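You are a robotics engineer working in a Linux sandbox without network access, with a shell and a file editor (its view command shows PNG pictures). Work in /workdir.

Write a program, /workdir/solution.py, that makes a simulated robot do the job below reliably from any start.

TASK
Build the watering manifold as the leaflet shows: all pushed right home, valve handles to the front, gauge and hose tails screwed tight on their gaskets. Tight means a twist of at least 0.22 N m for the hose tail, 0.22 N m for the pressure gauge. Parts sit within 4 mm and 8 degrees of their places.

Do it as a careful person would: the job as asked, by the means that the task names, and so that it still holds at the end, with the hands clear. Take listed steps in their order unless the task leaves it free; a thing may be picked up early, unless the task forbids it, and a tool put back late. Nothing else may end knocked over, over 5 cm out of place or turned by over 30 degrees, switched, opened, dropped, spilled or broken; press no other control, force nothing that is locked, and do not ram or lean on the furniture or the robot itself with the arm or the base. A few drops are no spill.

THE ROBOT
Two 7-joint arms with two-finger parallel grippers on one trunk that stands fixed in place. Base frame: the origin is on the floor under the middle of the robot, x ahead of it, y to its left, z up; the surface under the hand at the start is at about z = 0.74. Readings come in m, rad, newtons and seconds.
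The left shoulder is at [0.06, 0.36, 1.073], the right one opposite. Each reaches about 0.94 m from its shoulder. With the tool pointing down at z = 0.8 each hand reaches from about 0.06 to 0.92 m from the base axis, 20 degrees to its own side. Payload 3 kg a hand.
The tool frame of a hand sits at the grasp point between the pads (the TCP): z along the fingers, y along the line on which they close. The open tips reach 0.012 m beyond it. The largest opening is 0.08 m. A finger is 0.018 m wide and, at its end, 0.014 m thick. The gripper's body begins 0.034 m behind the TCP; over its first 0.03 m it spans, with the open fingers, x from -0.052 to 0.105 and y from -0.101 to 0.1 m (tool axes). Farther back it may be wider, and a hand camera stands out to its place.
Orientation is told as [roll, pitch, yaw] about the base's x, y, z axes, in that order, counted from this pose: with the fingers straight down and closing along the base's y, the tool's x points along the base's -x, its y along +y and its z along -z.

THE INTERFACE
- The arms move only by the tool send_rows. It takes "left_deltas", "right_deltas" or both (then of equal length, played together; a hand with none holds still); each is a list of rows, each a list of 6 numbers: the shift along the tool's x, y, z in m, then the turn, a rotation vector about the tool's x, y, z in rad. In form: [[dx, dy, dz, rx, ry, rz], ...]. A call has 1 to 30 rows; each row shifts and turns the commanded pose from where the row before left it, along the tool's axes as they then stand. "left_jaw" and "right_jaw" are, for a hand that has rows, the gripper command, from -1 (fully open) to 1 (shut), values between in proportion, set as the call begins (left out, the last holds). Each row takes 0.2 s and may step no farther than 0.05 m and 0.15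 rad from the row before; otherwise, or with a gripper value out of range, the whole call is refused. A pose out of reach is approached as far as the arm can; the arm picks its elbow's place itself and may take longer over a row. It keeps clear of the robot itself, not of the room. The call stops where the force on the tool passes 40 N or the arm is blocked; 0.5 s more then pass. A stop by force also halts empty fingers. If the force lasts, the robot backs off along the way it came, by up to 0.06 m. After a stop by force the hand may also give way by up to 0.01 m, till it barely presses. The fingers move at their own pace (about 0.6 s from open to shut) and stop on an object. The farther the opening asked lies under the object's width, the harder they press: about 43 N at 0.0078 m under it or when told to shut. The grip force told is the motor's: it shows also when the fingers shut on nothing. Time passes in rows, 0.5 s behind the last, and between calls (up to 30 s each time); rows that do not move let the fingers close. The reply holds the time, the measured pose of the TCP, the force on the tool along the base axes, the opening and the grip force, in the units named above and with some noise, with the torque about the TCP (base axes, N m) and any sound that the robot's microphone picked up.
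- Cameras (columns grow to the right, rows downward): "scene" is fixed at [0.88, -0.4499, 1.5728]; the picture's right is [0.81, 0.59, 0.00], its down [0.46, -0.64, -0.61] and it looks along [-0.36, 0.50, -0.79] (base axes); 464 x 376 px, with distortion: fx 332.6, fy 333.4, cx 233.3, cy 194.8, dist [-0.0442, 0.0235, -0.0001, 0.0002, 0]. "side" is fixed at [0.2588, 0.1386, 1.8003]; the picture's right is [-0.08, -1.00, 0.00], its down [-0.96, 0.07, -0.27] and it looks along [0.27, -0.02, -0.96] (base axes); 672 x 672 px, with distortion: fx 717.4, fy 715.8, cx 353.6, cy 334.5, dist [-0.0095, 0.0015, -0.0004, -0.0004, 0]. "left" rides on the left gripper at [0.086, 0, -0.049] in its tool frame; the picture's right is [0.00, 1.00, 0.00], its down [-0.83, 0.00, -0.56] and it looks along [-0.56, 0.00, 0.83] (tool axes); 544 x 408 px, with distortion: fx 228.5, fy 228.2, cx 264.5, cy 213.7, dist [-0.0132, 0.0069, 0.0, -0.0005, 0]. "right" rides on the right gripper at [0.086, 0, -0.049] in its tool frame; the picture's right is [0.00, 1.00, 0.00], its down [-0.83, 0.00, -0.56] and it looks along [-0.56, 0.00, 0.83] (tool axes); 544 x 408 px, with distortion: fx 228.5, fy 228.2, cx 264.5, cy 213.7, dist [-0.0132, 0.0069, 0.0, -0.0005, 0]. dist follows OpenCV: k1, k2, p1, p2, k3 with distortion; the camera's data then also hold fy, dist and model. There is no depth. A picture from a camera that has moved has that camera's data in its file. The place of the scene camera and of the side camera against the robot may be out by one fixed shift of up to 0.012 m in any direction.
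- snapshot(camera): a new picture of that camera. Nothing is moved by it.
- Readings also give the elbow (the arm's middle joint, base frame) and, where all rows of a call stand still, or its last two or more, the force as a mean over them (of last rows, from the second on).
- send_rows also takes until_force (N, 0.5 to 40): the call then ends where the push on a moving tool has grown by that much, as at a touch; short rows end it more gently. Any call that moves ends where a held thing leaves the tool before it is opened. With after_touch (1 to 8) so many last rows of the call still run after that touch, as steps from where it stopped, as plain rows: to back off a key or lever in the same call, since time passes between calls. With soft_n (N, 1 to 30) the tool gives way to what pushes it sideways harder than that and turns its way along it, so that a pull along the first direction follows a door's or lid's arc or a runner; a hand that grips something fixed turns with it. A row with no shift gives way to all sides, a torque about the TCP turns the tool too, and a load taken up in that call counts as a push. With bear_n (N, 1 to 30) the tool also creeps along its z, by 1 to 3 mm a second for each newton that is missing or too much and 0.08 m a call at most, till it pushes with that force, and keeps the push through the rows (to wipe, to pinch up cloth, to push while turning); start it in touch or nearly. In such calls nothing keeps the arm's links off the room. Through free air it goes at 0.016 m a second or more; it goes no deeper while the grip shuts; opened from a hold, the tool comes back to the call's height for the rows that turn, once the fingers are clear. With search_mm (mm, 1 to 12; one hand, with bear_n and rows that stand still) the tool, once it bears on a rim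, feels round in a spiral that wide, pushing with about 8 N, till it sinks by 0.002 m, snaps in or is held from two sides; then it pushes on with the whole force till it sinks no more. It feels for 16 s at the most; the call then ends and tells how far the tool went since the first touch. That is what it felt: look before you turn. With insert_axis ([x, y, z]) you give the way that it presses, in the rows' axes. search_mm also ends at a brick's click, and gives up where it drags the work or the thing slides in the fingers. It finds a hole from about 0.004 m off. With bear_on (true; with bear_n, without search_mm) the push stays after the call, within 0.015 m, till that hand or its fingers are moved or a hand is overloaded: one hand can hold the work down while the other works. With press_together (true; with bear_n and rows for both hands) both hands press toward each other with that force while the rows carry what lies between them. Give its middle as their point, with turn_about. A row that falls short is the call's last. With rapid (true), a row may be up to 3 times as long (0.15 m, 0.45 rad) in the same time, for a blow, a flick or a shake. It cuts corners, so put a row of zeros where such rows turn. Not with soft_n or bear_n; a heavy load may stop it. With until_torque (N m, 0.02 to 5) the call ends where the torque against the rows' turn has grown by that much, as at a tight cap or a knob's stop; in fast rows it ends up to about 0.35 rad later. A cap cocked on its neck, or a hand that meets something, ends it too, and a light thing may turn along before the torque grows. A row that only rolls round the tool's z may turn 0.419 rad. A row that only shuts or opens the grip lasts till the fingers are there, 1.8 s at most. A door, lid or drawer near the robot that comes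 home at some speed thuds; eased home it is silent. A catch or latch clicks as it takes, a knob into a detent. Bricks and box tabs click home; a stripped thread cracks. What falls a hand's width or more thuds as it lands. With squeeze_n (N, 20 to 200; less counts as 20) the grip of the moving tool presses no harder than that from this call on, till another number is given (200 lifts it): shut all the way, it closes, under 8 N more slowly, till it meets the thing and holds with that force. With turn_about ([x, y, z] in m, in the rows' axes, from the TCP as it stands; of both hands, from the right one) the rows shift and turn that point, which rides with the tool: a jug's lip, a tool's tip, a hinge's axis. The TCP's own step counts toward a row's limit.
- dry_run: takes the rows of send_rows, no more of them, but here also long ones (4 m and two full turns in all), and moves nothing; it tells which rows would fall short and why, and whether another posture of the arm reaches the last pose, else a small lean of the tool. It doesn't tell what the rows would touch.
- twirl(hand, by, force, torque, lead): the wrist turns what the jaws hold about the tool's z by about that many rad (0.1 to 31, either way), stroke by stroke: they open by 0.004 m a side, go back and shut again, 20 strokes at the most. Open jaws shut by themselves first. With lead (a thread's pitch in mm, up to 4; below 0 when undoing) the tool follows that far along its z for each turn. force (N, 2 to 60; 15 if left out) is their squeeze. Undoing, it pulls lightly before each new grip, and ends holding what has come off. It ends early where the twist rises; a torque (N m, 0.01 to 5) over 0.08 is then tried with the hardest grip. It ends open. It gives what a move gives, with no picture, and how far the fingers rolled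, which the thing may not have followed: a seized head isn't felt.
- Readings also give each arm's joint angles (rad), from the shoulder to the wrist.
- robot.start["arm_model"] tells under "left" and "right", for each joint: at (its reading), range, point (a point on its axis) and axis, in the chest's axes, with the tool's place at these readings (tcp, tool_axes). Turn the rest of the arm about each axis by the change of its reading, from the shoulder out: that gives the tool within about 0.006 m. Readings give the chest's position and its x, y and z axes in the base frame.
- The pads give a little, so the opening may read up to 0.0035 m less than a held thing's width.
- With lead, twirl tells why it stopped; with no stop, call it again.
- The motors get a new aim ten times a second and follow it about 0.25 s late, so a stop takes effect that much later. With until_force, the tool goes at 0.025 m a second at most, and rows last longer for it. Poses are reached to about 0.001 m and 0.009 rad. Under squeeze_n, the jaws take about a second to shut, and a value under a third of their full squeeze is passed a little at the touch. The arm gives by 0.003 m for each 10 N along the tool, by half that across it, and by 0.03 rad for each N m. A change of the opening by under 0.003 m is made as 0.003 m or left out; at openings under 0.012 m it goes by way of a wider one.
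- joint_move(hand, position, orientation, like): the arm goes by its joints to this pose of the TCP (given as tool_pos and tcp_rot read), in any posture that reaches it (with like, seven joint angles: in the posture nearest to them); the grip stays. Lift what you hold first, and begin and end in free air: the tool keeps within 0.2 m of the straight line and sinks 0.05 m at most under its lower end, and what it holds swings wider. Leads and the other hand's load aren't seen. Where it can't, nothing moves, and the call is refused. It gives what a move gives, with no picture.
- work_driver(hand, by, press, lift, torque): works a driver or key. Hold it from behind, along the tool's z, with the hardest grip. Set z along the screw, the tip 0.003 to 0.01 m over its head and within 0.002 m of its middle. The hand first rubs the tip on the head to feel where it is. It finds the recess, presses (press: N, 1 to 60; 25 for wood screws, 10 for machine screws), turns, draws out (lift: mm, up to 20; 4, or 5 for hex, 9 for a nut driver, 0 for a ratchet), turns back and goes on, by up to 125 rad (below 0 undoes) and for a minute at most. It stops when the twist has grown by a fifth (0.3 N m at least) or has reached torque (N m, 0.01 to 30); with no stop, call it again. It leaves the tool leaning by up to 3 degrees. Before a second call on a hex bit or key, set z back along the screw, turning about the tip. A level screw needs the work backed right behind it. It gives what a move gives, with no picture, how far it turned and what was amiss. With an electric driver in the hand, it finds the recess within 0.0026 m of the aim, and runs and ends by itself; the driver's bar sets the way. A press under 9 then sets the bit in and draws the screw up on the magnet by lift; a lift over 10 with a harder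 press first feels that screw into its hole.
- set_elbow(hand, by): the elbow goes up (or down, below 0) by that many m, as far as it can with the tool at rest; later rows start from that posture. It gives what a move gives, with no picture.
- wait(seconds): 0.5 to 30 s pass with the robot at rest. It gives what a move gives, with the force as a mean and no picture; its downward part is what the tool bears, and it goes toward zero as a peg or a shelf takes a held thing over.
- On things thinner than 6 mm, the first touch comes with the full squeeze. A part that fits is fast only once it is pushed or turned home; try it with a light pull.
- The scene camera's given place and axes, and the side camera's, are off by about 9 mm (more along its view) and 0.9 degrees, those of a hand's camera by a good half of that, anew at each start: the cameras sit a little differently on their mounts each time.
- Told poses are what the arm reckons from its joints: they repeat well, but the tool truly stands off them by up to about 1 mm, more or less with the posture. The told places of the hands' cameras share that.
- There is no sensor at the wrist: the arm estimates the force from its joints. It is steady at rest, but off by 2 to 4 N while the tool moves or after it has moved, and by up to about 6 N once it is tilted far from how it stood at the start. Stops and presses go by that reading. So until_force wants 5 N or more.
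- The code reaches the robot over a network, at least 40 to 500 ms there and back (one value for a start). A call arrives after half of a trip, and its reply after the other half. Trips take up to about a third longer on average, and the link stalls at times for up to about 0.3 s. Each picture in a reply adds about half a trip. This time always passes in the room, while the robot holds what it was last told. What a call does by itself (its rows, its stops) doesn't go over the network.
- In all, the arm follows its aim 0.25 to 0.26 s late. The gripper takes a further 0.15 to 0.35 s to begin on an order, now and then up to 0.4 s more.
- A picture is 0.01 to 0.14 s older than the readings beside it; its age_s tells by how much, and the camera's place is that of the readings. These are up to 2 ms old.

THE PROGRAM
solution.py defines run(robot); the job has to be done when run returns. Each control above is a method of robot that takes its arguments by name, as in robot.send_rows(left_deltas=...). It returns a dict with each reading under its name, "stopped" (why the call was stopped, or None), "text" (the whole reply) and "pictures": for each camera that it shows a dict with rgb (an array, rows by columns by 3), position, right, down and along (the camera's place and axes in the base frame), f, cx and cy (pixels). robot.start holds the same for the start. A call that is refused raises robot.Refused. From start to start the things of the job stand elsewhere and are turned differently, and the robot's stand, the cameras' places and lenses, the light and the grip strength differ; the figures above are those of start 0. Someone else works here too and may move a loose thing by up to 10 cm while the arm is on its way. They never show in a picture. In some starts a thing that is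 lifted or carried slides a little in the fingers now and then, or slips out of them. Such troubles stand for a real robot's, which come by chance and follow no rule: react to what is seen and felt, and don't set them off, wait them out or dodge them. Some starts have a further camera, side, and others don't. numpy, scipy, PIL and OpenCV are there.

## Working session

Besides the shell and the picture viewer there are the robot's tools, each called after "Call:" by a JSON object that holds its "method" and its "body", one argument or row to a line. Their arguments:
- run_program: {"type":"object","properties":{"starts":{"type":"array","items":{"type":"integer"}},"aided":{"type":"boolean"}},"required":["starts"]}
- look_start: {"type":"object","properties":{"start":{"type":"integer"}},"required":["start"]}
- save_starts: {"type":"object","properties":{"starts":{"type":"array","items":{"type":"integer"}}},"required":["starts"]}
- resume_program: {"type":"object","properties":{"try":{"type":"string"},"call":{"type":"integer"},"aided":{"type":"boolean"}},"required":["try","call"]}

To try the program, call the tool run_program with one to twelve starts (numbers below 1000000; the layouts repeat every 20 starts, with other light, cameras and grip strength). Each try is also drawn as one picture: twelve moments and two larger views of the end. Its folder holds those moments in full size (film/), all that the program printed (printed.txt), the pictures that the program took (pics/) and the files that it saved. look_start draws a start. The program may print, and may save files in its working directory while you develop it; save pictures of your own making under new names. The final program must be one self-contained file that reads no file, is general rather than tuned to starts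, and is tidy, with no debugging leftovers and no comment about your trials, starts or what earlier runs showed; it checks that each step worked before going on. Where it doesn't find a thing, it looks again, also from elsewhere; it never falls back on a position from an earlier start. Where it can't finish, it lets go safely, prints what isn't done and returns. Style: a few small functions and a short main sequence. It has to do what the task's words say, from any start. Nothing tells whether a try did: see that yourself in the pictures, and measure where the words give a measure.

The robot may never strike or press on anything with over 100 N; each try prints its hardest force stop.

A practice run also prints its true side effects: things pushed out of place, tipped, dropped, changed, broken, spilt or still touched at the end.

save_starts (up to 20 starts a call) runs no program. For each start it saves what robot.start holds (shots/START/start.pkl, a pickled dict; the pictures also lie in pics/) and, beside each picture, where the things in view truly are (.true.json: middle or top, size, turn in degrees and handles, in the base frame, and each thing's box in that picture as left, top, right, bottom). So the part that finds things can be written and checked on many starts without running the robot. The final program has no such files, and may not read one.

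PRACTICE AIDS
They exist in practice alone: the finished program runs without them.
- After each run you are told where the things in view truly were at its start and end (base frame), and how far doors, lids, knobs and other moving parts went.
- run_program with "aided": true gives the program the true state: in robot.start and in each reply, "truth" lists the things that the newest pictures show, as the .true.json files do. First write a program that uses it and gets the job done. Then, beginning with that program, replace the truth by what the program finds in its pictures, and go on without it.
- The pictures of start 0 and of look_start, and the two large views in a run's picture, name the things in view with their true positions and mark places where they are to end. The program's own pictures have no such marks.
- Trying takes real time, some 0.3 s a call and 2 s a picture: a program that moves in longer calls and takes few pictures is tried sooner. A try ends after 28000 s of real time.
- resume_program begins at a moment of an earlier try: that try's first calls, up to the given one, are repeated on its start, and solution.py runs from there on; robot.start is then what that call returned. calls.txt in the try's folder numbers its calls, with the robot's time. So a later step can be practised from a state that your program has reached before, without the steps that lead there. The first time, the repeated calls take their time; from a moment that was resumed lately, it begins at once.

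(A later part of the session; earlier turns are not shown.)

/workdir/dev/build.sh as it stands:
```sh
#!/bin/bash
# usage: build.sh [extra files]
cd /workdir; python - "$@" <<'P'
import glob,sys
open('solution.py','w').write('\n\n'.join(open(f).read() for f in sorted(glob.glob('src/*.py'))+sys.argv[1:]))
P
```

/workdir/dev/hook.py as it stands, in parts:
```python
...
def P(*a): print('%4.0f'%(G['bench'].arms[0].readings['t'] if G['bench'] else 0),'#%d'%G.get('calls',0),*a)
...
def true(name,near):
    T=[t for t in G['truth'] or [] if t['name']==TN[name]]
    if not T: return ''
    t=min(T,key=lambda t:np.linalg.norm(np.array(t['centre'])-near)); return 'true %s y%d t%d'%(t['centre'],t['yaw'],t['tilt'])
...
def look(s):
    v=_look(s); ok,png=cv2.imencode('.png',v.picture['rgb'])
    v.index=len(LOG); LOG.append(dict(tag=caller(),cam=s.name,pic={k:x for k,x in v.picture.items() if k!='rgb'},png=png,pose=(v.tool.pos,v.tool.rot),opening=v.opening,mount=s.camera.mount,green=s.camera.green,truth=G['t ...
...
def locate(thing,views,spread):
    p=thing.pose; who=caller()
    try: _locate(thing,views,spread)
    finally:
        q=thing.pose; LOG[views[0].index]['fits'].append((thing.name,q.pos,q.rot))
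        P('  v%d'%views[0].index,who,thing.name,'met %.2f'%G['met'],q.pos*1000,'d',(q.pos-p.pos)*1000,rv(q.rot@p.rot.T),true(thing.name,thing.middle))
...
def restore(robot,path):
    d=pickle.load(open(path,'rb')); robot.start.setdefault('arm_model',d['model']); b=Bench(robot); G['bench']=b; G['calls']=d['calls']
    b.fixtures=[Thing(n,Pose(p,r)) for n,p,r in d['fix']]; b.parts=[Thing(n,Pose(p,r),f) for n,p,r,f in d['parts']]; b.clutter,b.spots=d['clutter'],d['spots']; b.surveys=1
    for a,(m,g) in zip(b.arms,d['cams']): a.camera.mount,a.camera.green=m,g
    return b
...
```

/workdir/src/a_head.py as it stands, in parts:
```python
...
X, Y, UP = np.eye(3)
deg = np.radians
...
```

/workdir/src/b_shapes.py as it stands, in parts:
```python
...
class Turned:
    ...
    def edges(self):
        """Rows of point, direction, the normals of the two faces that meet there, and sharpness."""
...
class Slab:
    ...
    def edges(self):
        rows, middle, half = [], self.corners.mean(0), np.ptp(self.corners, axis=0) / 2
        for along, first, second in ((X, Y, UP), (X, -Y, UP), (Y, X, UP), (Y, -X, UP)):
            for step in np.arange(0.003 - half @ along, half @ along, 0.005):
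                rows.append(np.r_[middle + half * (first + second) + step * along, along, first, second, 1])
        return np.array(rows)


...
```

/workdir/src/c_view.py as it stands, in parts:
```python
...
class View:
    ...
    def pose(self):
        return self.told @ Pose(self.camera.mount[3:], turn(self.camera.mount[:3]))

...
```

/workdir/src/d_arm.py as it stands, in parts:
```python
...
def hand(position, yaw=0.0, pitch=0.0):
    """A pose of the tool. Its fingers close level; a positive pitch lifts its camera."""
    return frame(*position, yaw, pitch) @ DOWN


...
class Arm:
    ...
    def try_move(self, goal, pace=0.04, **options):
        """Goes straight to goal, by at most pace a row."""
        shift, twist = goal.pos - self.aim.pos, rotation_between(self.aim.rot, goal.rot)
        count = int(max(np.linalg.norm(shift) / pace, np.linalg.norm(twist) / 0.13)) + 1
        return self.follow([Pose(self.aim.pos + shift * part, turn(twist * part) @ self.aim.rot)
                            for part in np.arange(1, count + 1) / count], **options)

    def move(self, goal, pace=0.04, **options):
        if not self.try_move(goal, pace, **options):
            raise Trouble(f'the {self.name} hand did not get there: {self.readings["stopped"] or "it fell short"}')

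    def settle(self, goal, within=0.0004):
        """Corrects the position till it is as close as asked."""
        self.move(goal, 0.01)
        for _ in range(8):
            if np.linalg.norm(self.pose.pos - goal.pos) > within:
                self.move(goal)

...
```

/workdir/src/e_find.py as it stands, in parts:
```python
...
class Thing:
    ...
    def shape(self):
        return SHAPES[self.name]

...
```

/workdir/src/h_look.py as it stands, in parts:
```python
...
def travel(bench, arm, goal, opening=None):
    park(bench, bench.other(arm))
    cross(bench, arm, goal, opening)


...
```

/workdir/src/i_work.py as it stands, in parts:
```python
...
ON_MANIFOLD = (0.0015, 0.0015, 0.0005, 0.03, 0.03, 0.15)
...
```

```bash
cd /workdir; cut -c1-200 runs/028_start0/printed.txt | head -75
```

```text
 353 #230 STEP 8 adaptor
 353 #230 push_on adaptor right cost 0.3 tilts 0 0 yaws 15 44 [ 702.1 -305.   740. ] -> [617.6 -43.4 841. ]
 358 #234   v0 take adaptor met 0.62 [ 702.  -305.2  740. ] d [-0.  -0.2  0. ] [0. 0. 0.] true [0.702, -0.305, 0.765] y-90 t0
 364 #238     held w 0.0381 f 43.0
 370 #242   v1 held adaptor [-2.9  0.3  0.3  0. ] 0.33 [-3.1  0.4  0.4  0. ] 0.33 [617.3 -43.4 890.2]  true [0.617, -0.043, 0.915] y-60 t0
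 370 #242   v1 misplacement riser met 0.68 [617.  -42.9 794.5] d [-0.9  0.2 -0.3] [-1.1  1.  -0. ] true [0.618, -0.042, 0.83] y44 t0
 373 #245     send_rows right [619.1 -41.8 868.8] F [2.2, -0.2, 0.2] w 0.0381 UNTIL 
 379 #248   v2 confirm adaptor met 0.70 [618.7 -41.2 840.5] d [ 0.7  0.6 -0.5] [-0.4  0.   0. ] true [0.618, -0.042, 0.866] y-60 t0
 379 #248 STEP 9 gasket
 379 #248 lay_gasket gasket left cost 1.9 tilts 0 0 yaws -34 -15 [506.5  50.6 760.7] -> [618.8 241.6 905. ]
 392 #252   v3 take gasket met 0.88 [507.5  50.  760.7] d [ 1.  -0.6  0. ] [0. 0. 0.] true [0.507, 0.051, 0.761] y-94 t0
 419 #271     held w 0.0338 f 0.9
 424 #275   v4 held gasket [ 1.8 -0.7 -1.6  0. ] 0.67 [ 4.9 -2.9 -0.6  0. ] 0.69 [618.3 241.5 943.2]  true [0.617, 0.242, 0.943] y-77 t0
 424 #275   v4 misplacement red valve met 0.63 [618.  242.8 841.7] d [0.2 0.6 0.1] [-0.  -0.3 -0. ] true [0.607, 0.243, 0.879] y-91 t0
 429 #280   v5 confirm gasket met 0.39 [616.8 242.7 905.1] d [-1.   0.   0.1] [ 0.5 -0.1 -0. ] true [0.618, 0.243, 0.914] y-79 t17
 429 #280 STEP 10 gasket
 429 #280 lay_gasket gasket left cost 1.9 tilts 0 0 yaws -4 -15 [516.7 180.2 760.7] -> [618.4 146.6 905. ]
 435 #283   v6 take gasket met 0.88 [516.6 180.  760.7] d [-0.1 -0.2  0. ] [0. 0. 0.] true [0.516, 0.181, 0.761] y-94 t0
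 460 #299     held w 0.0338 f 0.5
 464 #303   v7 held gasket [ 2.  -1.8 -0.6  0. ] 0.70 [ 3.2 -2.6  0.1  0. ] 0.67 [618.4 146.2 943.9]  true [0.619, 0.146, 0.944] y-106 t0
 464 #303   v7 misplacement blue valve met 0.65 [618.1 147.1 841.7] d [ 0.2  0.2 -0.1] [0.3 0.2 0.1] true [0.607, 0.148, 0.879] y-91 t0
 471 #309   v8 confirm gasket met 0.50 [618.  146.7 905.8] d [-0.  -0.2  0.8] [-0.8 -1.9  0. ] true [0.618, 0.147, 0.905] y-106 t0
 471 #309 STEP 11 gasket
 471 #309 lay_gasket gasket right cost 2.1 tilts 0 0 yaws 25 44 [501.4 -14.2 760.7] -> [618.   51.6 905. ]
 482 #313   v9 take gasket met 0.97 [502.3 -13.2 760.7] d [0.9 1.1 0. ] [0. 0. 0.] true [0.502, -0.014, 0.761] y-94 t0
 525 #344     held w 0.0344 f 0.9
 530 #348   v10 held gasket [-5.   3.4 -3.9  0. ] 0.61 [-7.   4.9 -5.3  0. ] 0.62 [622.5  54.6 941. ] USED true [0.617, 0.052, 0.944] y-83 t0
 530 #348   v10 misplacement yellow valve met 0.58 [618.4  53.7 840.3] d [-0.2  0.2 -0.3] [ 0.1  0.4 -1.1] true [0.607, 0.053, 0.879] y-91 t0
 536 #354   v11 confirm gasket met 0.49 [619.2  54.9 904.9] d [-0.1  0.9 -0.1] [-0.9  1.4 -0. ] true [0.617, 0.053, 0.913] y-94 t30
 536 #354 STEP 12 gasket
 536 #354 lay_gasket gasket right cost 1.7 tilts 0 0 yaws -4 59 [511.6 115.4 760.7] -> [617.6 -43.4 879. ]
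 540 #357   v12 take gasket met 0.97 [512.  116.9 760.7] d [0.4 1.5 0. ] [0. 0. 0.] true [0.511, 0.116, 0.761] y-94 t0
 579 #384     send_rows right [511.8 117.4 764.6] F [1.2, 1.9, -0.7] w 0.0335 stopped in row 1 (right hand): the held thing left the tool 
 587 #389     held w 0.0338 f 1.5
 592 #393   v13 held gasket [-2.1  1.8 -2.5  0. ] 0.57 [-2.6  2.2 -2.8  0. ] 0.58 [617.  -42.2 918.3]  true [0.617, -0.042, 0.917] y-32 t0
 592 #393   v13 misplacement adaptor met 0.66 [618.7 -40.9 840.7] d [-0.1  0.3  0.2] [ 0.1 -0.1  0. ] true [0.618, -0.042, 0.866] y-60 t0
 604 #406   v14 confirm gasket met 0.46 [618.1 -41.8 879.3] d [-0.5 -1.1  0.3] [ 0.4 -0.4  0. ] true [0.618, -0.043, 0.879] y-31 t0
 604 #406 STEP 13 hose tail
 609 #419 screw_on hose tail left cost 0.5 tilts 0 0 yaws -45 -30 [392.3  44.9 740. ] -> [618.8 241.6 906.5]
 616 #422   v15 take hose tail met 0.83 [392.8  44.5 740. ] d [ 0.5 -0.4  0. ] [0. 0. 0.] true [0.392, 0.045, 0.761] y-66 t0
 622 #426     held w 0.0347 f 42.8
 628 #430   v16 held hose tail [ 0.7 -0.6 -0.3  0. ] 0.59 [ 0.7 -0.6 -0.3  0. ] 0.59 [618.7 241.7 942.5]  true [0.618, 0.242, 0.964] y-52 t0
 628 #430   v16 misplacement red valve met 0.60 [617.5 242.2 841.8] d [-0.5 -0.5  0.1] [-0.3  0.3  0. ] true [0.607, 0.243, 0.879] y-91 t0
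 631 #435     send_rows left [617.6 242.5 932.6] F [2.3, -0.7, -1.2] w 0.0347 UNTIL 
 644 #444     twirl left [617.8 241.4 929.9] F [0.3, -0.7, -0.5] w 0.0539  {'fingers rolled': 9.495, 'strokes': 4}
 676 #445     twirl left [617.3 241.1 927.9] F [1.0, 0.4, -0.1] w 0.0542  {'fingers rolled': 9.495, 'strokes': 4}
 719 #446     twirl left [617.2 240.5 926.4] F [0.0, 0.6, -0.7] w 0.0536 the twist at the wrist rose to the torque asked for {'fingers rolled': 5.917, 'strokes': 4}
 769 #455   v17 confirm hose tail met 0.71 [618.  241.6 906.4] d [ 0.3 -0.9 -0.1] [-0.  -0.5  0. ] true [0.618, 0.242, 0.928] y-48 t0
 769 #455 STEP 14 hose tail
 780 #459 screw_on hose tail left cost 0.5 tilts 0 0 yaws -75 14 [ 419.3 -282.   740. ] -> [618.4 146.6 906.5]
 790 #463   v18 take hose tail met 0.82 [ 419.5 -282.4  740. ] d [ 0.2 -0.4  0. ] [0. 0. 0.] true [0.42, -0.282, 0.761] y-141 t0
 796 #467     held w 0.0344 f 42.7
 803 #471   v19 held hose tail [ 0.7 -0.8 -0.3  0. ] 0.59 [ 0.9 -1.   0.1  0. ] 0.56 [618.8 146.5 941.2]  true [0.618, 0.147, 0.963] y-51 t0
 803 #471   v19 misplacement blue valve met 0.58 [617.7 147.2 841.9] d [-0.5  0.1  0.2] [ 0.3  0.3 -0.2] true [0.607, 0.148, 0.879] y-91 t0
 810 #481     send_rows left [618.6 146.5 932.6] F [0.3, -0.5, 0.6] w 0.0344 UNTIL 
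 822 #490     twirl left [617.6 145.7 930. ] F [0.1, 0.5, -1.4] w 0.053  {'fingers rolled': 9.495, 'strokes': 4}
 854 #491     twirl left [618.  145.7 926.7] F [0.7, -0.3, 0.1] w 0.0539  {'fingers rolled': 9.495, 'strokes': 4}
 897 #492     twirl left [617.3 145.6 924.8] F [1.2, 0.3, -0.7] w 0.0533 the twist at the wrist rose to the torque asked for {'fingers rolled': 5.76, 'strokes': 4}
 947 #501   v20 confirm hose tail met 0.80 [617.7 146.9 906.6] d [-0.3  0.3  0.1] [0.7 0.2 0. ] true [0.618, 0.147, 0.928] y-52 t0
 947 #501 STEP 15 hose tail
 957 #506 screw_on hose tail right cost 0.7 tilts 0 0 yaws 45 44 [ 527.7 -116.3  740. ] -> [618.   51.6 906.5]
 962 #509   v21 take hose tail met 0.84 [ 528.3 -114.6  740. ] d [0.6 1.7 0. ] [0. 0. 0.] true [0.528, -0.115, 0.761] y-66 t0
 969 #513     held w 0.0347 f 42.7
 974 #517   v22 held hose tail [ 1.  -0.8 -0.4  0. ] 0.44 [ 1.  -0.8 -0.4  0. ] 0.44 [618.7  51.6 942.2]  true [0.618, 0.051, 0.964] y-67 t0
 974 #517   v22 misplacement yellow valve met 0.61 [619.8  53.5 839.4] d [ 1.4 -0.2 -0.9] [-0.2 -1.2 -0.4] true [0.607, 0.053, 0.879] y-91 t0
 979 #523     send_rows right [619.6  54.  932.4] F [0.4, 2.4, 1.7] w 0.0344 UNTIL 
 992 #532     twirl right [619.7  53.5 930.1] F [-0.4, 1.4, -0.5] w 0.053  {'fingers rolled': 9.495, 'strokes': 5}
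1033 #533     twirl right [619.3  53.6 928.3] F [1.0, 1.7, -1.2] w 0.0539  {'fingers rolled': 9.495, 'strokes': 5}
1076 #534     twirl right [619.8  53.9 927.1] F [1.1, 2.8, -0.9] w 0.0533 the twist at the wrist rose to the torque asked for {'fingers rolled': 5.952, 'strokes': 5}
1127 #543   v23 confirm hose tail met 0.88 [618.5  53.3 906.8] d [-0.6 -0.8  0.3] [-0.3 -0.7  0. ] true [0.618, 0.053, 0.928] y-62 t0
1127 #543 STEP 16 gauge
1136 #550 screw_on gauge left cost 0.3 tilts 0 0 yaws -45 -30 [ 523.2 -200.1  740. ] -> [617.6 -43.4 880.5]
1144 #553   v24 take gauge met 0.89 [ 524.3 -200.4  740. ] d [ 1.1 -0.3  0. ] [0. 0. 0.] 
1151 #557     held w 0.0477 f 42.9
1155 #561   v25 held gauge [-0.7  0.3  1.   0. ] 0.60 [-0.8  0.3  1.1  0. ] 0.62 [617.2 -43.7 916.6]  
```

View /workdir/runs/028_start0/film.png

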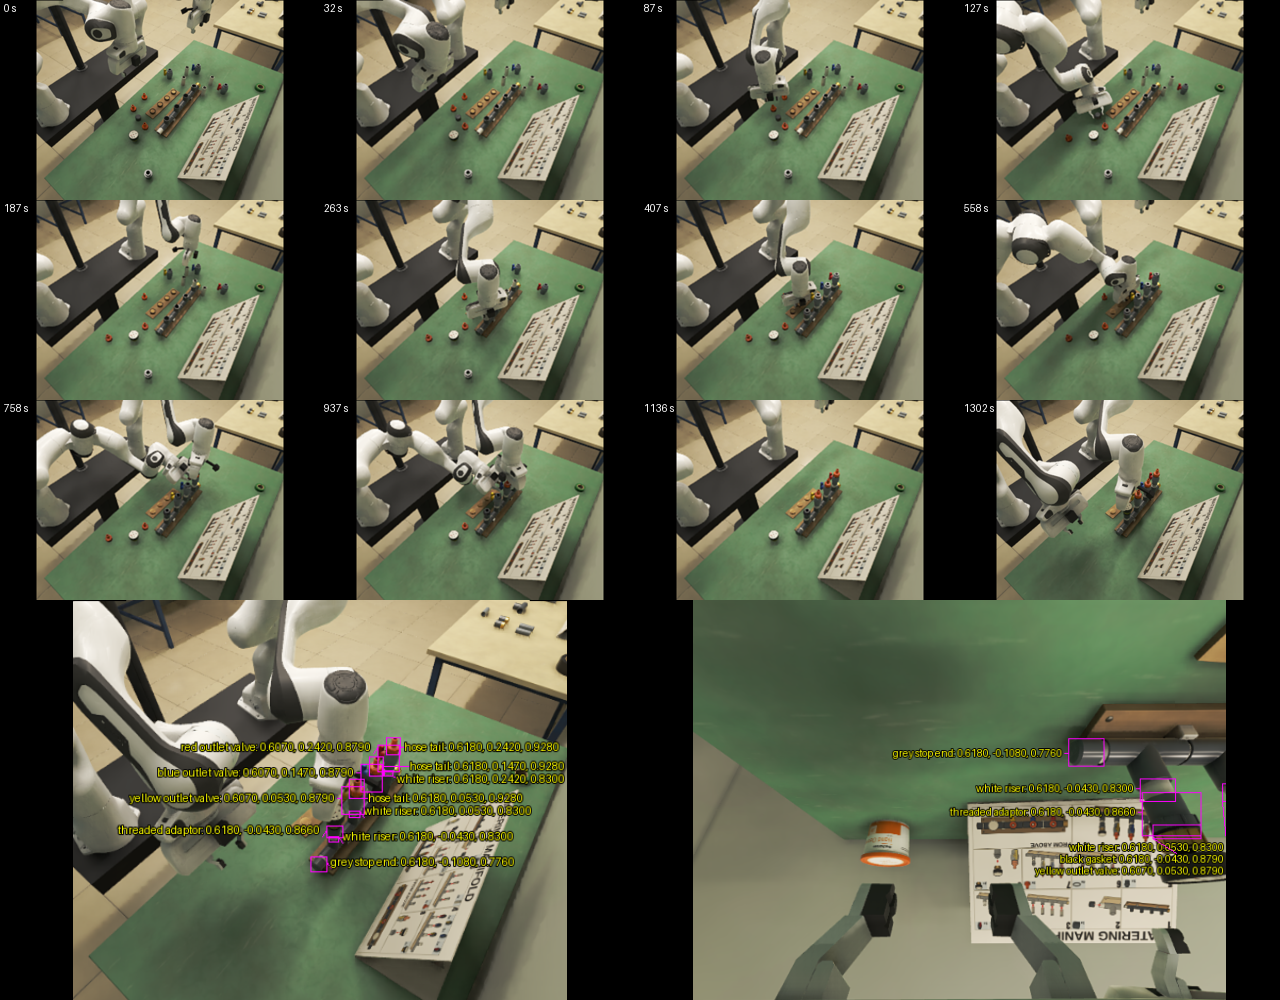

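```bash
cd /workdir; cat > /tmp/res.py <<'E'
def main(robot):
    bench=restore(robot,'/workdir/runs/028_start0/state13.pkl')
    arm=bench.arms[0]
    stems=sorted([p for p in bench.parts if p.name.split()[-1] in('valve','adaptor')],key=lambda p:-p.pose.pos[1])
    for stem in stems:
        top=stem.pose@(UP*stem.shape.edges[:,2].max())
        travel(bench,arm,hand(top+UP*0.04,deg(-45)),0.029); v=arm.look(); locate(stem,[v],ON_MANIFOLD); P(true('gasket',top))
        top=stem.pose@(UP*stem.shape.edges[:,2].max())
        for yaw in (-45,45):
            arm.move(hand(top+UP*0.02,deg(yaw))); arm.settle(hand(top+UP*0.017,deg(yaw)))
            arm.try_move(hand(top-UP*0.008,deg(yaw)),0.002,until_force=6); P('tips',(arm.pose.pos-top)*1000-[0,0,12])
            arm.move(hand(top+UP*0.03,deg(yaw)),0.01); arm.look(); P(true('gasket',top))
E
dev/build.sh dev/hook.py /tmp/res.py
```

```text
(no output)
```

Call:
{"method": "resume_program", "body": {
  "try": "runs/028_start0",
  "call": 406,
  "aided": true
}}

```text
start 0: the program ran to its end; ended at 696 s after 78 calls; force stops 0; side effects: none; picture: runs/029_start0/film.png
truly, at the start (base frame, m): white riser middle [0.524, 0.283, 0.775], turned 79.0 degrees; red outlet valve middle [0.756, 0.37, 0.778], turned -83.0 degrees; black gasket middle [0.516, 0.181, 0.761], turned -94.0 degrees; white riser middle [0.669, 0.391, 0.775], turned -35.0 degrees; blue outlet valve middle [0.533, 0.436, 0.778], turned -83.0 degrees; black gasket middle [0.512, 0.116, 0.761], turned -94.0 degrees; white riser middle [0.672, 0.279, 0.775], turned 74.0 degrees; yellow outlet valve middle [0.404, 0.283, 0.778], turned -81.0 degrees; black gasket middle [0.507, 0.051, 0.761], turned -94.0 degrees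; white riser middle [0.492, 0.377, 0.775], turned -22.0 degrees; threaded adaptor middle [0.702, -0.305, 0.765], turned -90.0 degrees; black gasket middle [0.502, -0.014, 0.761], turned -94.0 degrees; grey stop end middle [0.461, -0.094, 0.754], turned 76.0 degrees; hose tail middle [0.392, 0.045, 0.761], turned -66.0 degrees; hose tail middle [0.528, -0.115, 0.761], turned -66.0 degrees; hose tail middle [0.396, -0.062, 0.761], turned -96.0 degrees
truly, at the end (base frame, m): white riser middle [0.618, 0.053, 0.83], turned 83.0 degrees; red outlet valve middle [0.607, 0.243, 0.879], turned -90.0 degrees; black gasket middle [0.618, 0.147, 0.905], turned -106.0 degrees; white riser middle [0.618, 0.243, 0.83], turned -64.0 degrees; blue outlet valve middle [0.607, 0.148, 0.879], turned -91.0 degrees; black gasket middle [0.618, -0.043, 0.879], turned -31.0 degrees; white riser middle [0.618, -0.043, 0.83], turned 45.0 degrees; yellow outlet valve middle [0.62, 0.042, 0.879], turned 8.0 degrees; black gasket middle [0.618, 0.242, 0.905], turned -78.0 degrees; white riser middle [0.618, 0.147, 0.83], turned -52.0 degrees; threaded adaptor middle [0.618, -0.042, 0.866], turned -61.0 degrees; black gasket middle [0.618, 0.053, 0.905], turned 8.0 degrees; grey stop end middle [0.618, -0.108, 0.776], turned 0.0 degrees; hose tail middle [0.392, 0.045, 0.761], turned -66.0 degrees; hose tail middle [0.528, -0.115, 0.761], turned -66.0 degrees; hose tail middle [0.42, -0.282, 0.761], turned -141.0 degrees
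 612 #409   v0 main red valve met 0.60 [618.  242.4 841.8] d [-0.1 -0.3  0.1] [-0.2  0.2 -0.1] true [0.607, 0.243, 0.879] y-91 t0
 612 #409 true [0.618, 0.243, 0.914] y-79 t17
 615 #414     send_rows left [618.7 242.2 930.5] F [0.8, 0.6, 0.7] w 0.0288 UNTIL 
 617 #414 tips [ 0.7 -0.4  0.7]
 618 #416 true [0.618, 0.243, 0.913] y-79 t17
 623 #420     send_rows left [617.7 242.7 919.1] F [-0.1, 1.4, 1.0] w 0.0288 UNTIL 
 626 #420 tips [ -0.3   0.1 -10.7]
 627 #422 true [0.618, 0.242, 0.905] y-78 t0
 630 #424   v3 main blue valve met 0.55 [618.  146.5 841.4] d [-0.2 -0.6 -0.3] [-0.4  0.2 -0.7] true [0.607, 0.148, 0.879] y-91 t0
 630 #424 true [0.618, 0.147, 0.905] y-106 t0
 637 #434     send_rows left [618.1 146.6 919.1] F [0.7, -0.2, 1.5] w 0.0288 UNTIL 
 640 #434 tips [ -0.1  -0.2 -10.3]
 641 #436 true [0.618, 0.147, 0.905] y-106 t0
 645 #439     send_rows left [618.  146.6 919. ] F [0.7, -0.2, 1.4] w 0.0288 UNTIL 
 648 #439 tips [ -0.2  -0.2 -10.4]
 649 #441 true [0.618, 0.147, 0.905] y-106 t0
 653 #443   v6 main yellow valve met 0.51 [618.3  52.1 841.4] d [-0.1 -1.5  1.1] [ 0.2 -0.6 -0.8] true [0.607, 0.053, 0.879] y-91 t0
 653 #443 true [0.617, 0.053, 0.913] y-94 t30
 654 #446     send_rows left [619.3  51.9 927.5] F [-0.9, -0.5, 0.2] w 0.0295 UNTIL 
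 656 #446 tips [ 1.  -0.3 -1.9]
 657 #448 true [0.615, 0.052, 0.933] y-89 t28
 662 #452     send_rows left [619.   52.6 919.2] F [0.2, -1.8, 0.7] w 0.0288 UNTIL 
 664 #452 tips [  0.7   0.4 -10.2]
 666 #454 true [0.618, 0.053, 0.905] y8 t0
 671 #458   v9 main adaptor met 0.66 [618.2 -42.7 841.2] d [-0.4 -1.8  0.5] [0.2 0.2 0. ] true [0.618, -0.042, 0.866] y-60 t0
 671 #458 true [0.618, -0.043, 0.879] y-31 t0
 679 #469     send_rows left [618.7 -42.3 893.2] F [0.5, 1.6, 1.1] w 0.0288 UNTIL 
 681 #469 tips [  0.3   0.4 -10. ]
 682 #471 true [0.618, -0.043, 0.879] y-31 t0
 692 #482     send_rows left [618.2 -42.3 893.3] F [-0.2, -0.2, 1.5] w 0.0288 UNTIL 
 695 #482 tips [-0.2  0.4 -9.9]
 696 #484 true [0.618, -0.043, 0.879] y-31 t0
 696 #484 END real 54
```

```bash
cd /workdir; ls; wc -l src/*.py; cat dev/build.sh; cat src/a_head.py src/b_shapes.py
```

```text
dev
pics
runs
shots
solution.py
src
start0
tru.py
v
   68 src/a_head.py
  150 src/b_shapes.py
  146 src/c_view.py
  149 src/d_arm.py
  117 src/e_find.py
   85 src/f_bench.py
  185 src/g_plan.py
  117 src/h_look.py
  187 src/i_work.py
   37 src/j_main.py
 1241 total
#!/bin/bash
# usage: build.sh [extra files]
cd /workdir; python - "$@" <<'P'
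import glob,sys
open('solution.py','w').write('\n\n'.join(open(f).read() for f in sorted(glob.glob('src/*.py'))+sys.argv[1:]))
P
"""Builds the watering manifold with two arms, guided by the two hand cameras."""
import itertools
from dataclasses import dataclass, replace

import cv2
import numpy as np
from scipy.ndimage import distance_transform_edt, map_coordinates
from scipy.optimize import least_squares
from scipy.spatial import cKDTree
from scipy.spatial.transform import Rotation

TABLE = 0.74
X, Y, UP = np.eye(3)
deg = np.radians


class Trouble(Exception):
    """A step did not work."""


def turn(vector):
    return Rotation.from_rotvec(vector).as_matrix()


def unit(vectors):
    return vectors / (np.linalg.norm(vectors, axis=-1, keepdims=True) + 1e-12)


def wrap(angle):
    return (angle + np.pi) % (2 * np.pi) - np.pi


@dataclass(eq=False)
class Pose:
    pos: np.ndarray
    rot: np.ndarray

    def __matmul__(self, other):
        """Chains two poses, or carries points from this frame into its parent."""
        if isinstance(other, Pose):
            return Pose(self @ other.pos, self.rot @ other.rot)
        return np.asarray(other) @ self.rot.T + self.pos

    def inverse(self):
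        return Pose(-self.pos @ self.rot, self.rot.T)

    def moved(self, shift):
        return Pose(self.pos + shift, self.rot)

    def raised(self, level):
        """The pose, lifted to that height if it is lower."""
        return self.moved(UP * max(level - self.pos[2], 0))

    @property
    def axis(self):
        return self.rot[:, 2]

    @property
    def tilt(self):
        return np.arccos(np.clip(self.rot[2, 2], -1, 1))

    @property
    def yaw(self):
        return np.arctan2(self.rot[1, 0], self.rot[0, 0])


def frame(x=0.0, y=0.0, z=0.0, yaw=0.0, pitch=0.0):
    return Pose(np.array([x, y, z]), turn(UP * yaw) @ turn(Y * pitch))
# ---------------------------------------------------------------- shapes of the parts

class Turned:
    """A turned solid, given by its section: (radius, height) corners in mm, anticlockwise."""
    CELL, MARGIN, SIDES = 0.00025, 0.02, 32

    def __init__(self, colour, section, place=frame()):
        self.colour, self.place = colour, place
        self.section = np.array(section) / 1000
        self.low = self.section[:, 1].min() - self.MARGIN
        cells = (self.section - [0, self.low]) / self.CELL
        solid = np.zeros((cells.max(0) + self.MARGIN / self.CELL).astype(int)[::-1], np.uint8)
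        cv2.fillPoly(solid, [np.round(cells).astype(np.int32)], 1)
        outside, inside = distance_transform_edt(1 - solid), distance_transform_edt(solid)
        self.depth = (outside - np.maximum(inside - 1, 0)) * self.CELL
        reach, top = self.section.max(0)
        self.corners = place @ list(itertools.product((-reach, reach), (-reach, reach), (self.low + self.MARGIN, top)))

    def distance(self, points):
        p = self.place.inverse() @ points
        cells = np.stack([p[..., 2] - self.low, np.hypot(p[..., 0], p[..., 1])]) / self.CELL
        return map_coordinates(self.depth, cells, order=0, mode='nearest')

    def edges(self):
        """Rows of point, direction, the normals of the two faces that meet there, and sharpness."""
        def spun(vector, shift=0.0):
            angle = (np.arange(self.SIDES) + shift) * 2 * np.pi / self.SIDES
            return np.c_[vector[0] * np.cos(angle), vector[0] * np.sin(angle), np.full(self.SIDES, vector[1])]

        steps = np.roll(self.section, -1, 0) - self.section
        normals = unit(steps[:, ::-1] * [1, -1])
        rows = []
        for corner, step, normal, before in zip(self.section, steps, normals, np.roll(normals, 1, 0)):
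            if corner[0] > 0 and before[0] * normal[1] > before[1] * normal[0]:
                rows.append((spun(corner), spun([1, 0], self.SIDES / 4), spun(before), spun(normal),
                             before @ normal < 0.6))
            count = int(abs(step[1]) / 0.003) if corner[0] > 0 else 0
            for part in (np.arange(count) + 0.5) / max(count, 1):
                rows.append((spun(corner + part * step), spun(unit(step)), spun(normal, -0.5), spun(normal, 0.5), False))
        rot = self.place.rot.T
        return np.vstack([np.c_[self.place @ p, t @ rot, a @ rot, b @ rot, np.full(self.SIDES, sharp)]
                          for p, t, a, b, sharp in rows])


class Slab:
    """A box between two corners in mm."""

    def __init__(self, colour, low, high):
        self.colour, self.corners = colour, np.array([low, high]) / 1000

    def distance(self, points):
        beyond = np.maximum(self.corners[0] - points, points - self.corners[1])
        return np.linalg.norm(np.maximum(beyond, 0), axis=-1) + np.minimum(beyond.max(-1), 0)

    def edges(self):
        rows, middle, half = [], self.corners.mean(0), np.ptp(self.corners, axis=0) / 2
        for along, first, second in ((X, Y, UP), (X, -Y, UP), (Y, X, UP), (Y, -X, UP)):
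            for step in np.arange(0.003 - half @ along, half @ along, 0.005):
                rows.append(np.r_[middle + half * (first + second) + step * along, along, first, second, 1])
        return np.array(rows)


class Shape:
    """Coloured pieces, with their edges and with sample points inside, on and around them."""

    def __init__(self, *pieces):
        self.pieces = pieces
        self.edges = np.vstack([piece.edges() for piece in pieces])
        corners = np.vstack([piece.corners for piece in pieces])
        spans = zip(corners.min(0) - 0.012, corners.max(0) + 0.012)
        grid = np.stack(np.meshgrid(*[np.arange(a, b, 0.003) for a, b in spans]), -1)
        grid += np.random.default_rng(0).uniform(-0.0015, 0.0015, grid.shape)
        depth = self.distance(grid)
        beside = np.minimum.accumulate(depth, axis=2) > 0.005

        def some(chosen, count):
            return np.random.default_rng(0).permutation(grid[chosen])[:count]

        inner, hues = (depth < -0.0005) & (depth > -0.008), self.colours(grid)
        self.inside = np.vstack([some(inner & (hues == hue), 90) for hue in np.unique(hues[inner])])
        self.around, self.skin = some(beside & (depth < 0.01), 150), some((depth < 0.0002) & (depth > -0.002), 1500)

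    def colours(self, points):
        """The paint of the piece that is nearest to each point."""
        nearest = np.argmin([piece.distance(points) for piece in self.pieces], axis=0)
        return np.array([HUES[piece.colour] for piece in self.pieces])[nearest]

    def distance(self, points):
        return np.min([piece.distance(points) for piece in self.pieces], axis=0)

    def contour(self, eye):
        """Points and directions of the outline and the creases that are seen from eye."""
        sight = unit(eye - self.edges[:, :3])
        first, second = [(self.edges[:, k:k + 3] * sight).sum(1) > 0 for k in (6, 9)]
        shown = (first != second) | (first & (self.edges[:, 12] > 0))
        edges, sight = self.edges[shown], sight[shown]
        rays = edges[:, None, :3] + sight[:, None] * np.geomspace(0.0005, 0.08, 24)[:, None]
        edges = edges[self.distance(rays).min(1) > -0.0005]
        return edges[:, :3], edges[:, 3:6]


def tube(colour, radius, low, high, bore=0.0, place=frame()):
    mouth = [(bore, high), (bore, high - 2), (0, high - 2)] if bore else [(0, high)]
    return Turned(colour, [(0, low), (radius, low), (radius, high), *mouth], place)


def valve(colour):
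    body = [(0, 0), (15.7, 0), (15.7, 15), (19.2, 24), (20.5, 31), (20.7, 44), (19.5, 52), (17.8, 62), (13, 62),
            (13, 76), (8.8, 76), (8.8, 74), (0, 74)]
    return Shape(Turned('grey', body), tube(colour, 11.3, 18, 30.5, place=frame(z=0.0375, pitch=deg(90))),
                 tube(colour, 5.8, 13.5, 65, place=frame(x=0.0355)))


# Log colour of each paint against the table's: the two ends of its run of (red/green, blue/green),
# the spread beside that run, and the range of its lightness.
PAINTS = {
    'table': ((-0.12, -0.09), (0.07, 0.045), 0.035, (-1.5, 0.8)),
    'white': ((0.19, 0.1), (0.29, 0.24), 0.035, (-0.7, 1.5)),
    'grey': ((0.08, 0.17), (0.24, 0.33), 0.04, (-1.1, 0.3)),
    'black': ((0.15, 0.15), (0.4, 0.05), 0.12, (-3.0, -1.4)),
    'wood': ((0.44, 0.0), (0.52, -0.19), 0.045, (-0.8, 0.8)),
    'orange': ((0.95, -0.2), (1.2, -1.0), 0.11, (-1.4, 0.6)),
    'red': ((1.1, 0.12), (1.8, 0.05), 0.11, (-1.4, 0.6)),
    'yellow': ((0.46, -0.38), (0.45, -2.4), 0.08, (-1.4, 0.6)),
    'blue': ((-0.05, 0.6), (-0.33, 0.95), 0.11, (-1.4, 0.6)),
}
HUES = {name: k for k, name in enumerate(PAINTS)}
SOCKETS = (0.1425, 0.0475, -0.0475, -0.1425)  # along the manifold, from the brass end
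PEGS = [frame(y=y, z=0.0207) for y in (0.0975, 0.0325, -0.0325, -0.0975)]
PIPE = frame(z=0.036, yaw=deg(90), pitch=deg(90))
SHAPES = {
    'manifold': Shape(tube('grey', 15.7, -189, 190, place=PIPE), tube('white', 13, -216, -189, place=PIPE),
                      tube('yellow', 17.6, 190, 210.5, place=PIPE), Slab('wood', (-40, -199.5, 0), (40, 199.5, 11.7)),
                      *[tube('grey', 15.7, 36, 82.5, 13.1, frame(y=y)) for y in SOCKETS]),
    'peg strip': Shape(Slab('wood', (-30, -130, 0), (30, 130, 8)),
                       *[tube('wood', r, -12.7, top, place=peg) for peg in PEGS for r, top in ((12.3, 1), (16.3, -1.8))]),
    'stop end': Shape(Turned('grey', [(13.2, 0), (15.8, 0), (15.8, 24.5), (14, 27.5), (0, 27.5), (0, 24), (13.2, 24)])),
    'riser': Shape(tube('white', 13, 0, 70, 10.4)),
    'red valve': valve('red'),
    'blue valve': valve('blue'),
    'yellow valve': valve('yellow'),
    'adaptor': Shape(tube('grey', 15.7, 0, 22), tube('grey', 17.8, 22, 36), tube('grey', 13, 36, 50, 8.8)),
    'gasket': Shape(Turned('black', [(15 + 2.4 * np.cos(a), 2 * np.sin(a)) for a in np.arange(8) * np.pi / 4])),
    'hose tail': Shape(Turned('orange', [(13.7, 0), (16.8, 0), (16.8, 15), (7.8, 15), (7.9, 36), (7.1, 42.6),
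                                         (4.6, 42.6), (4.6, 12), (13.7, 12)])),
    'gauge': Shape(tube('yellow', 16.8, 0, 16), tube('black', 24.9, 23.5, 43.7), tube('white', 22.7, 40, 44)),
}
# Tilt and roll, in degrees, of the parts that have fallen over.
LYING = {'end': [(90, 0), (180, 0)], 'riser': [(90, 0)], 'valve': [(90, 70), (90, -70)], 'adaptor': [(90, 0), (180, 0)],
         'tail': [(112, 0)], 'gauge': [(70, 0), (180, 0)]}
```

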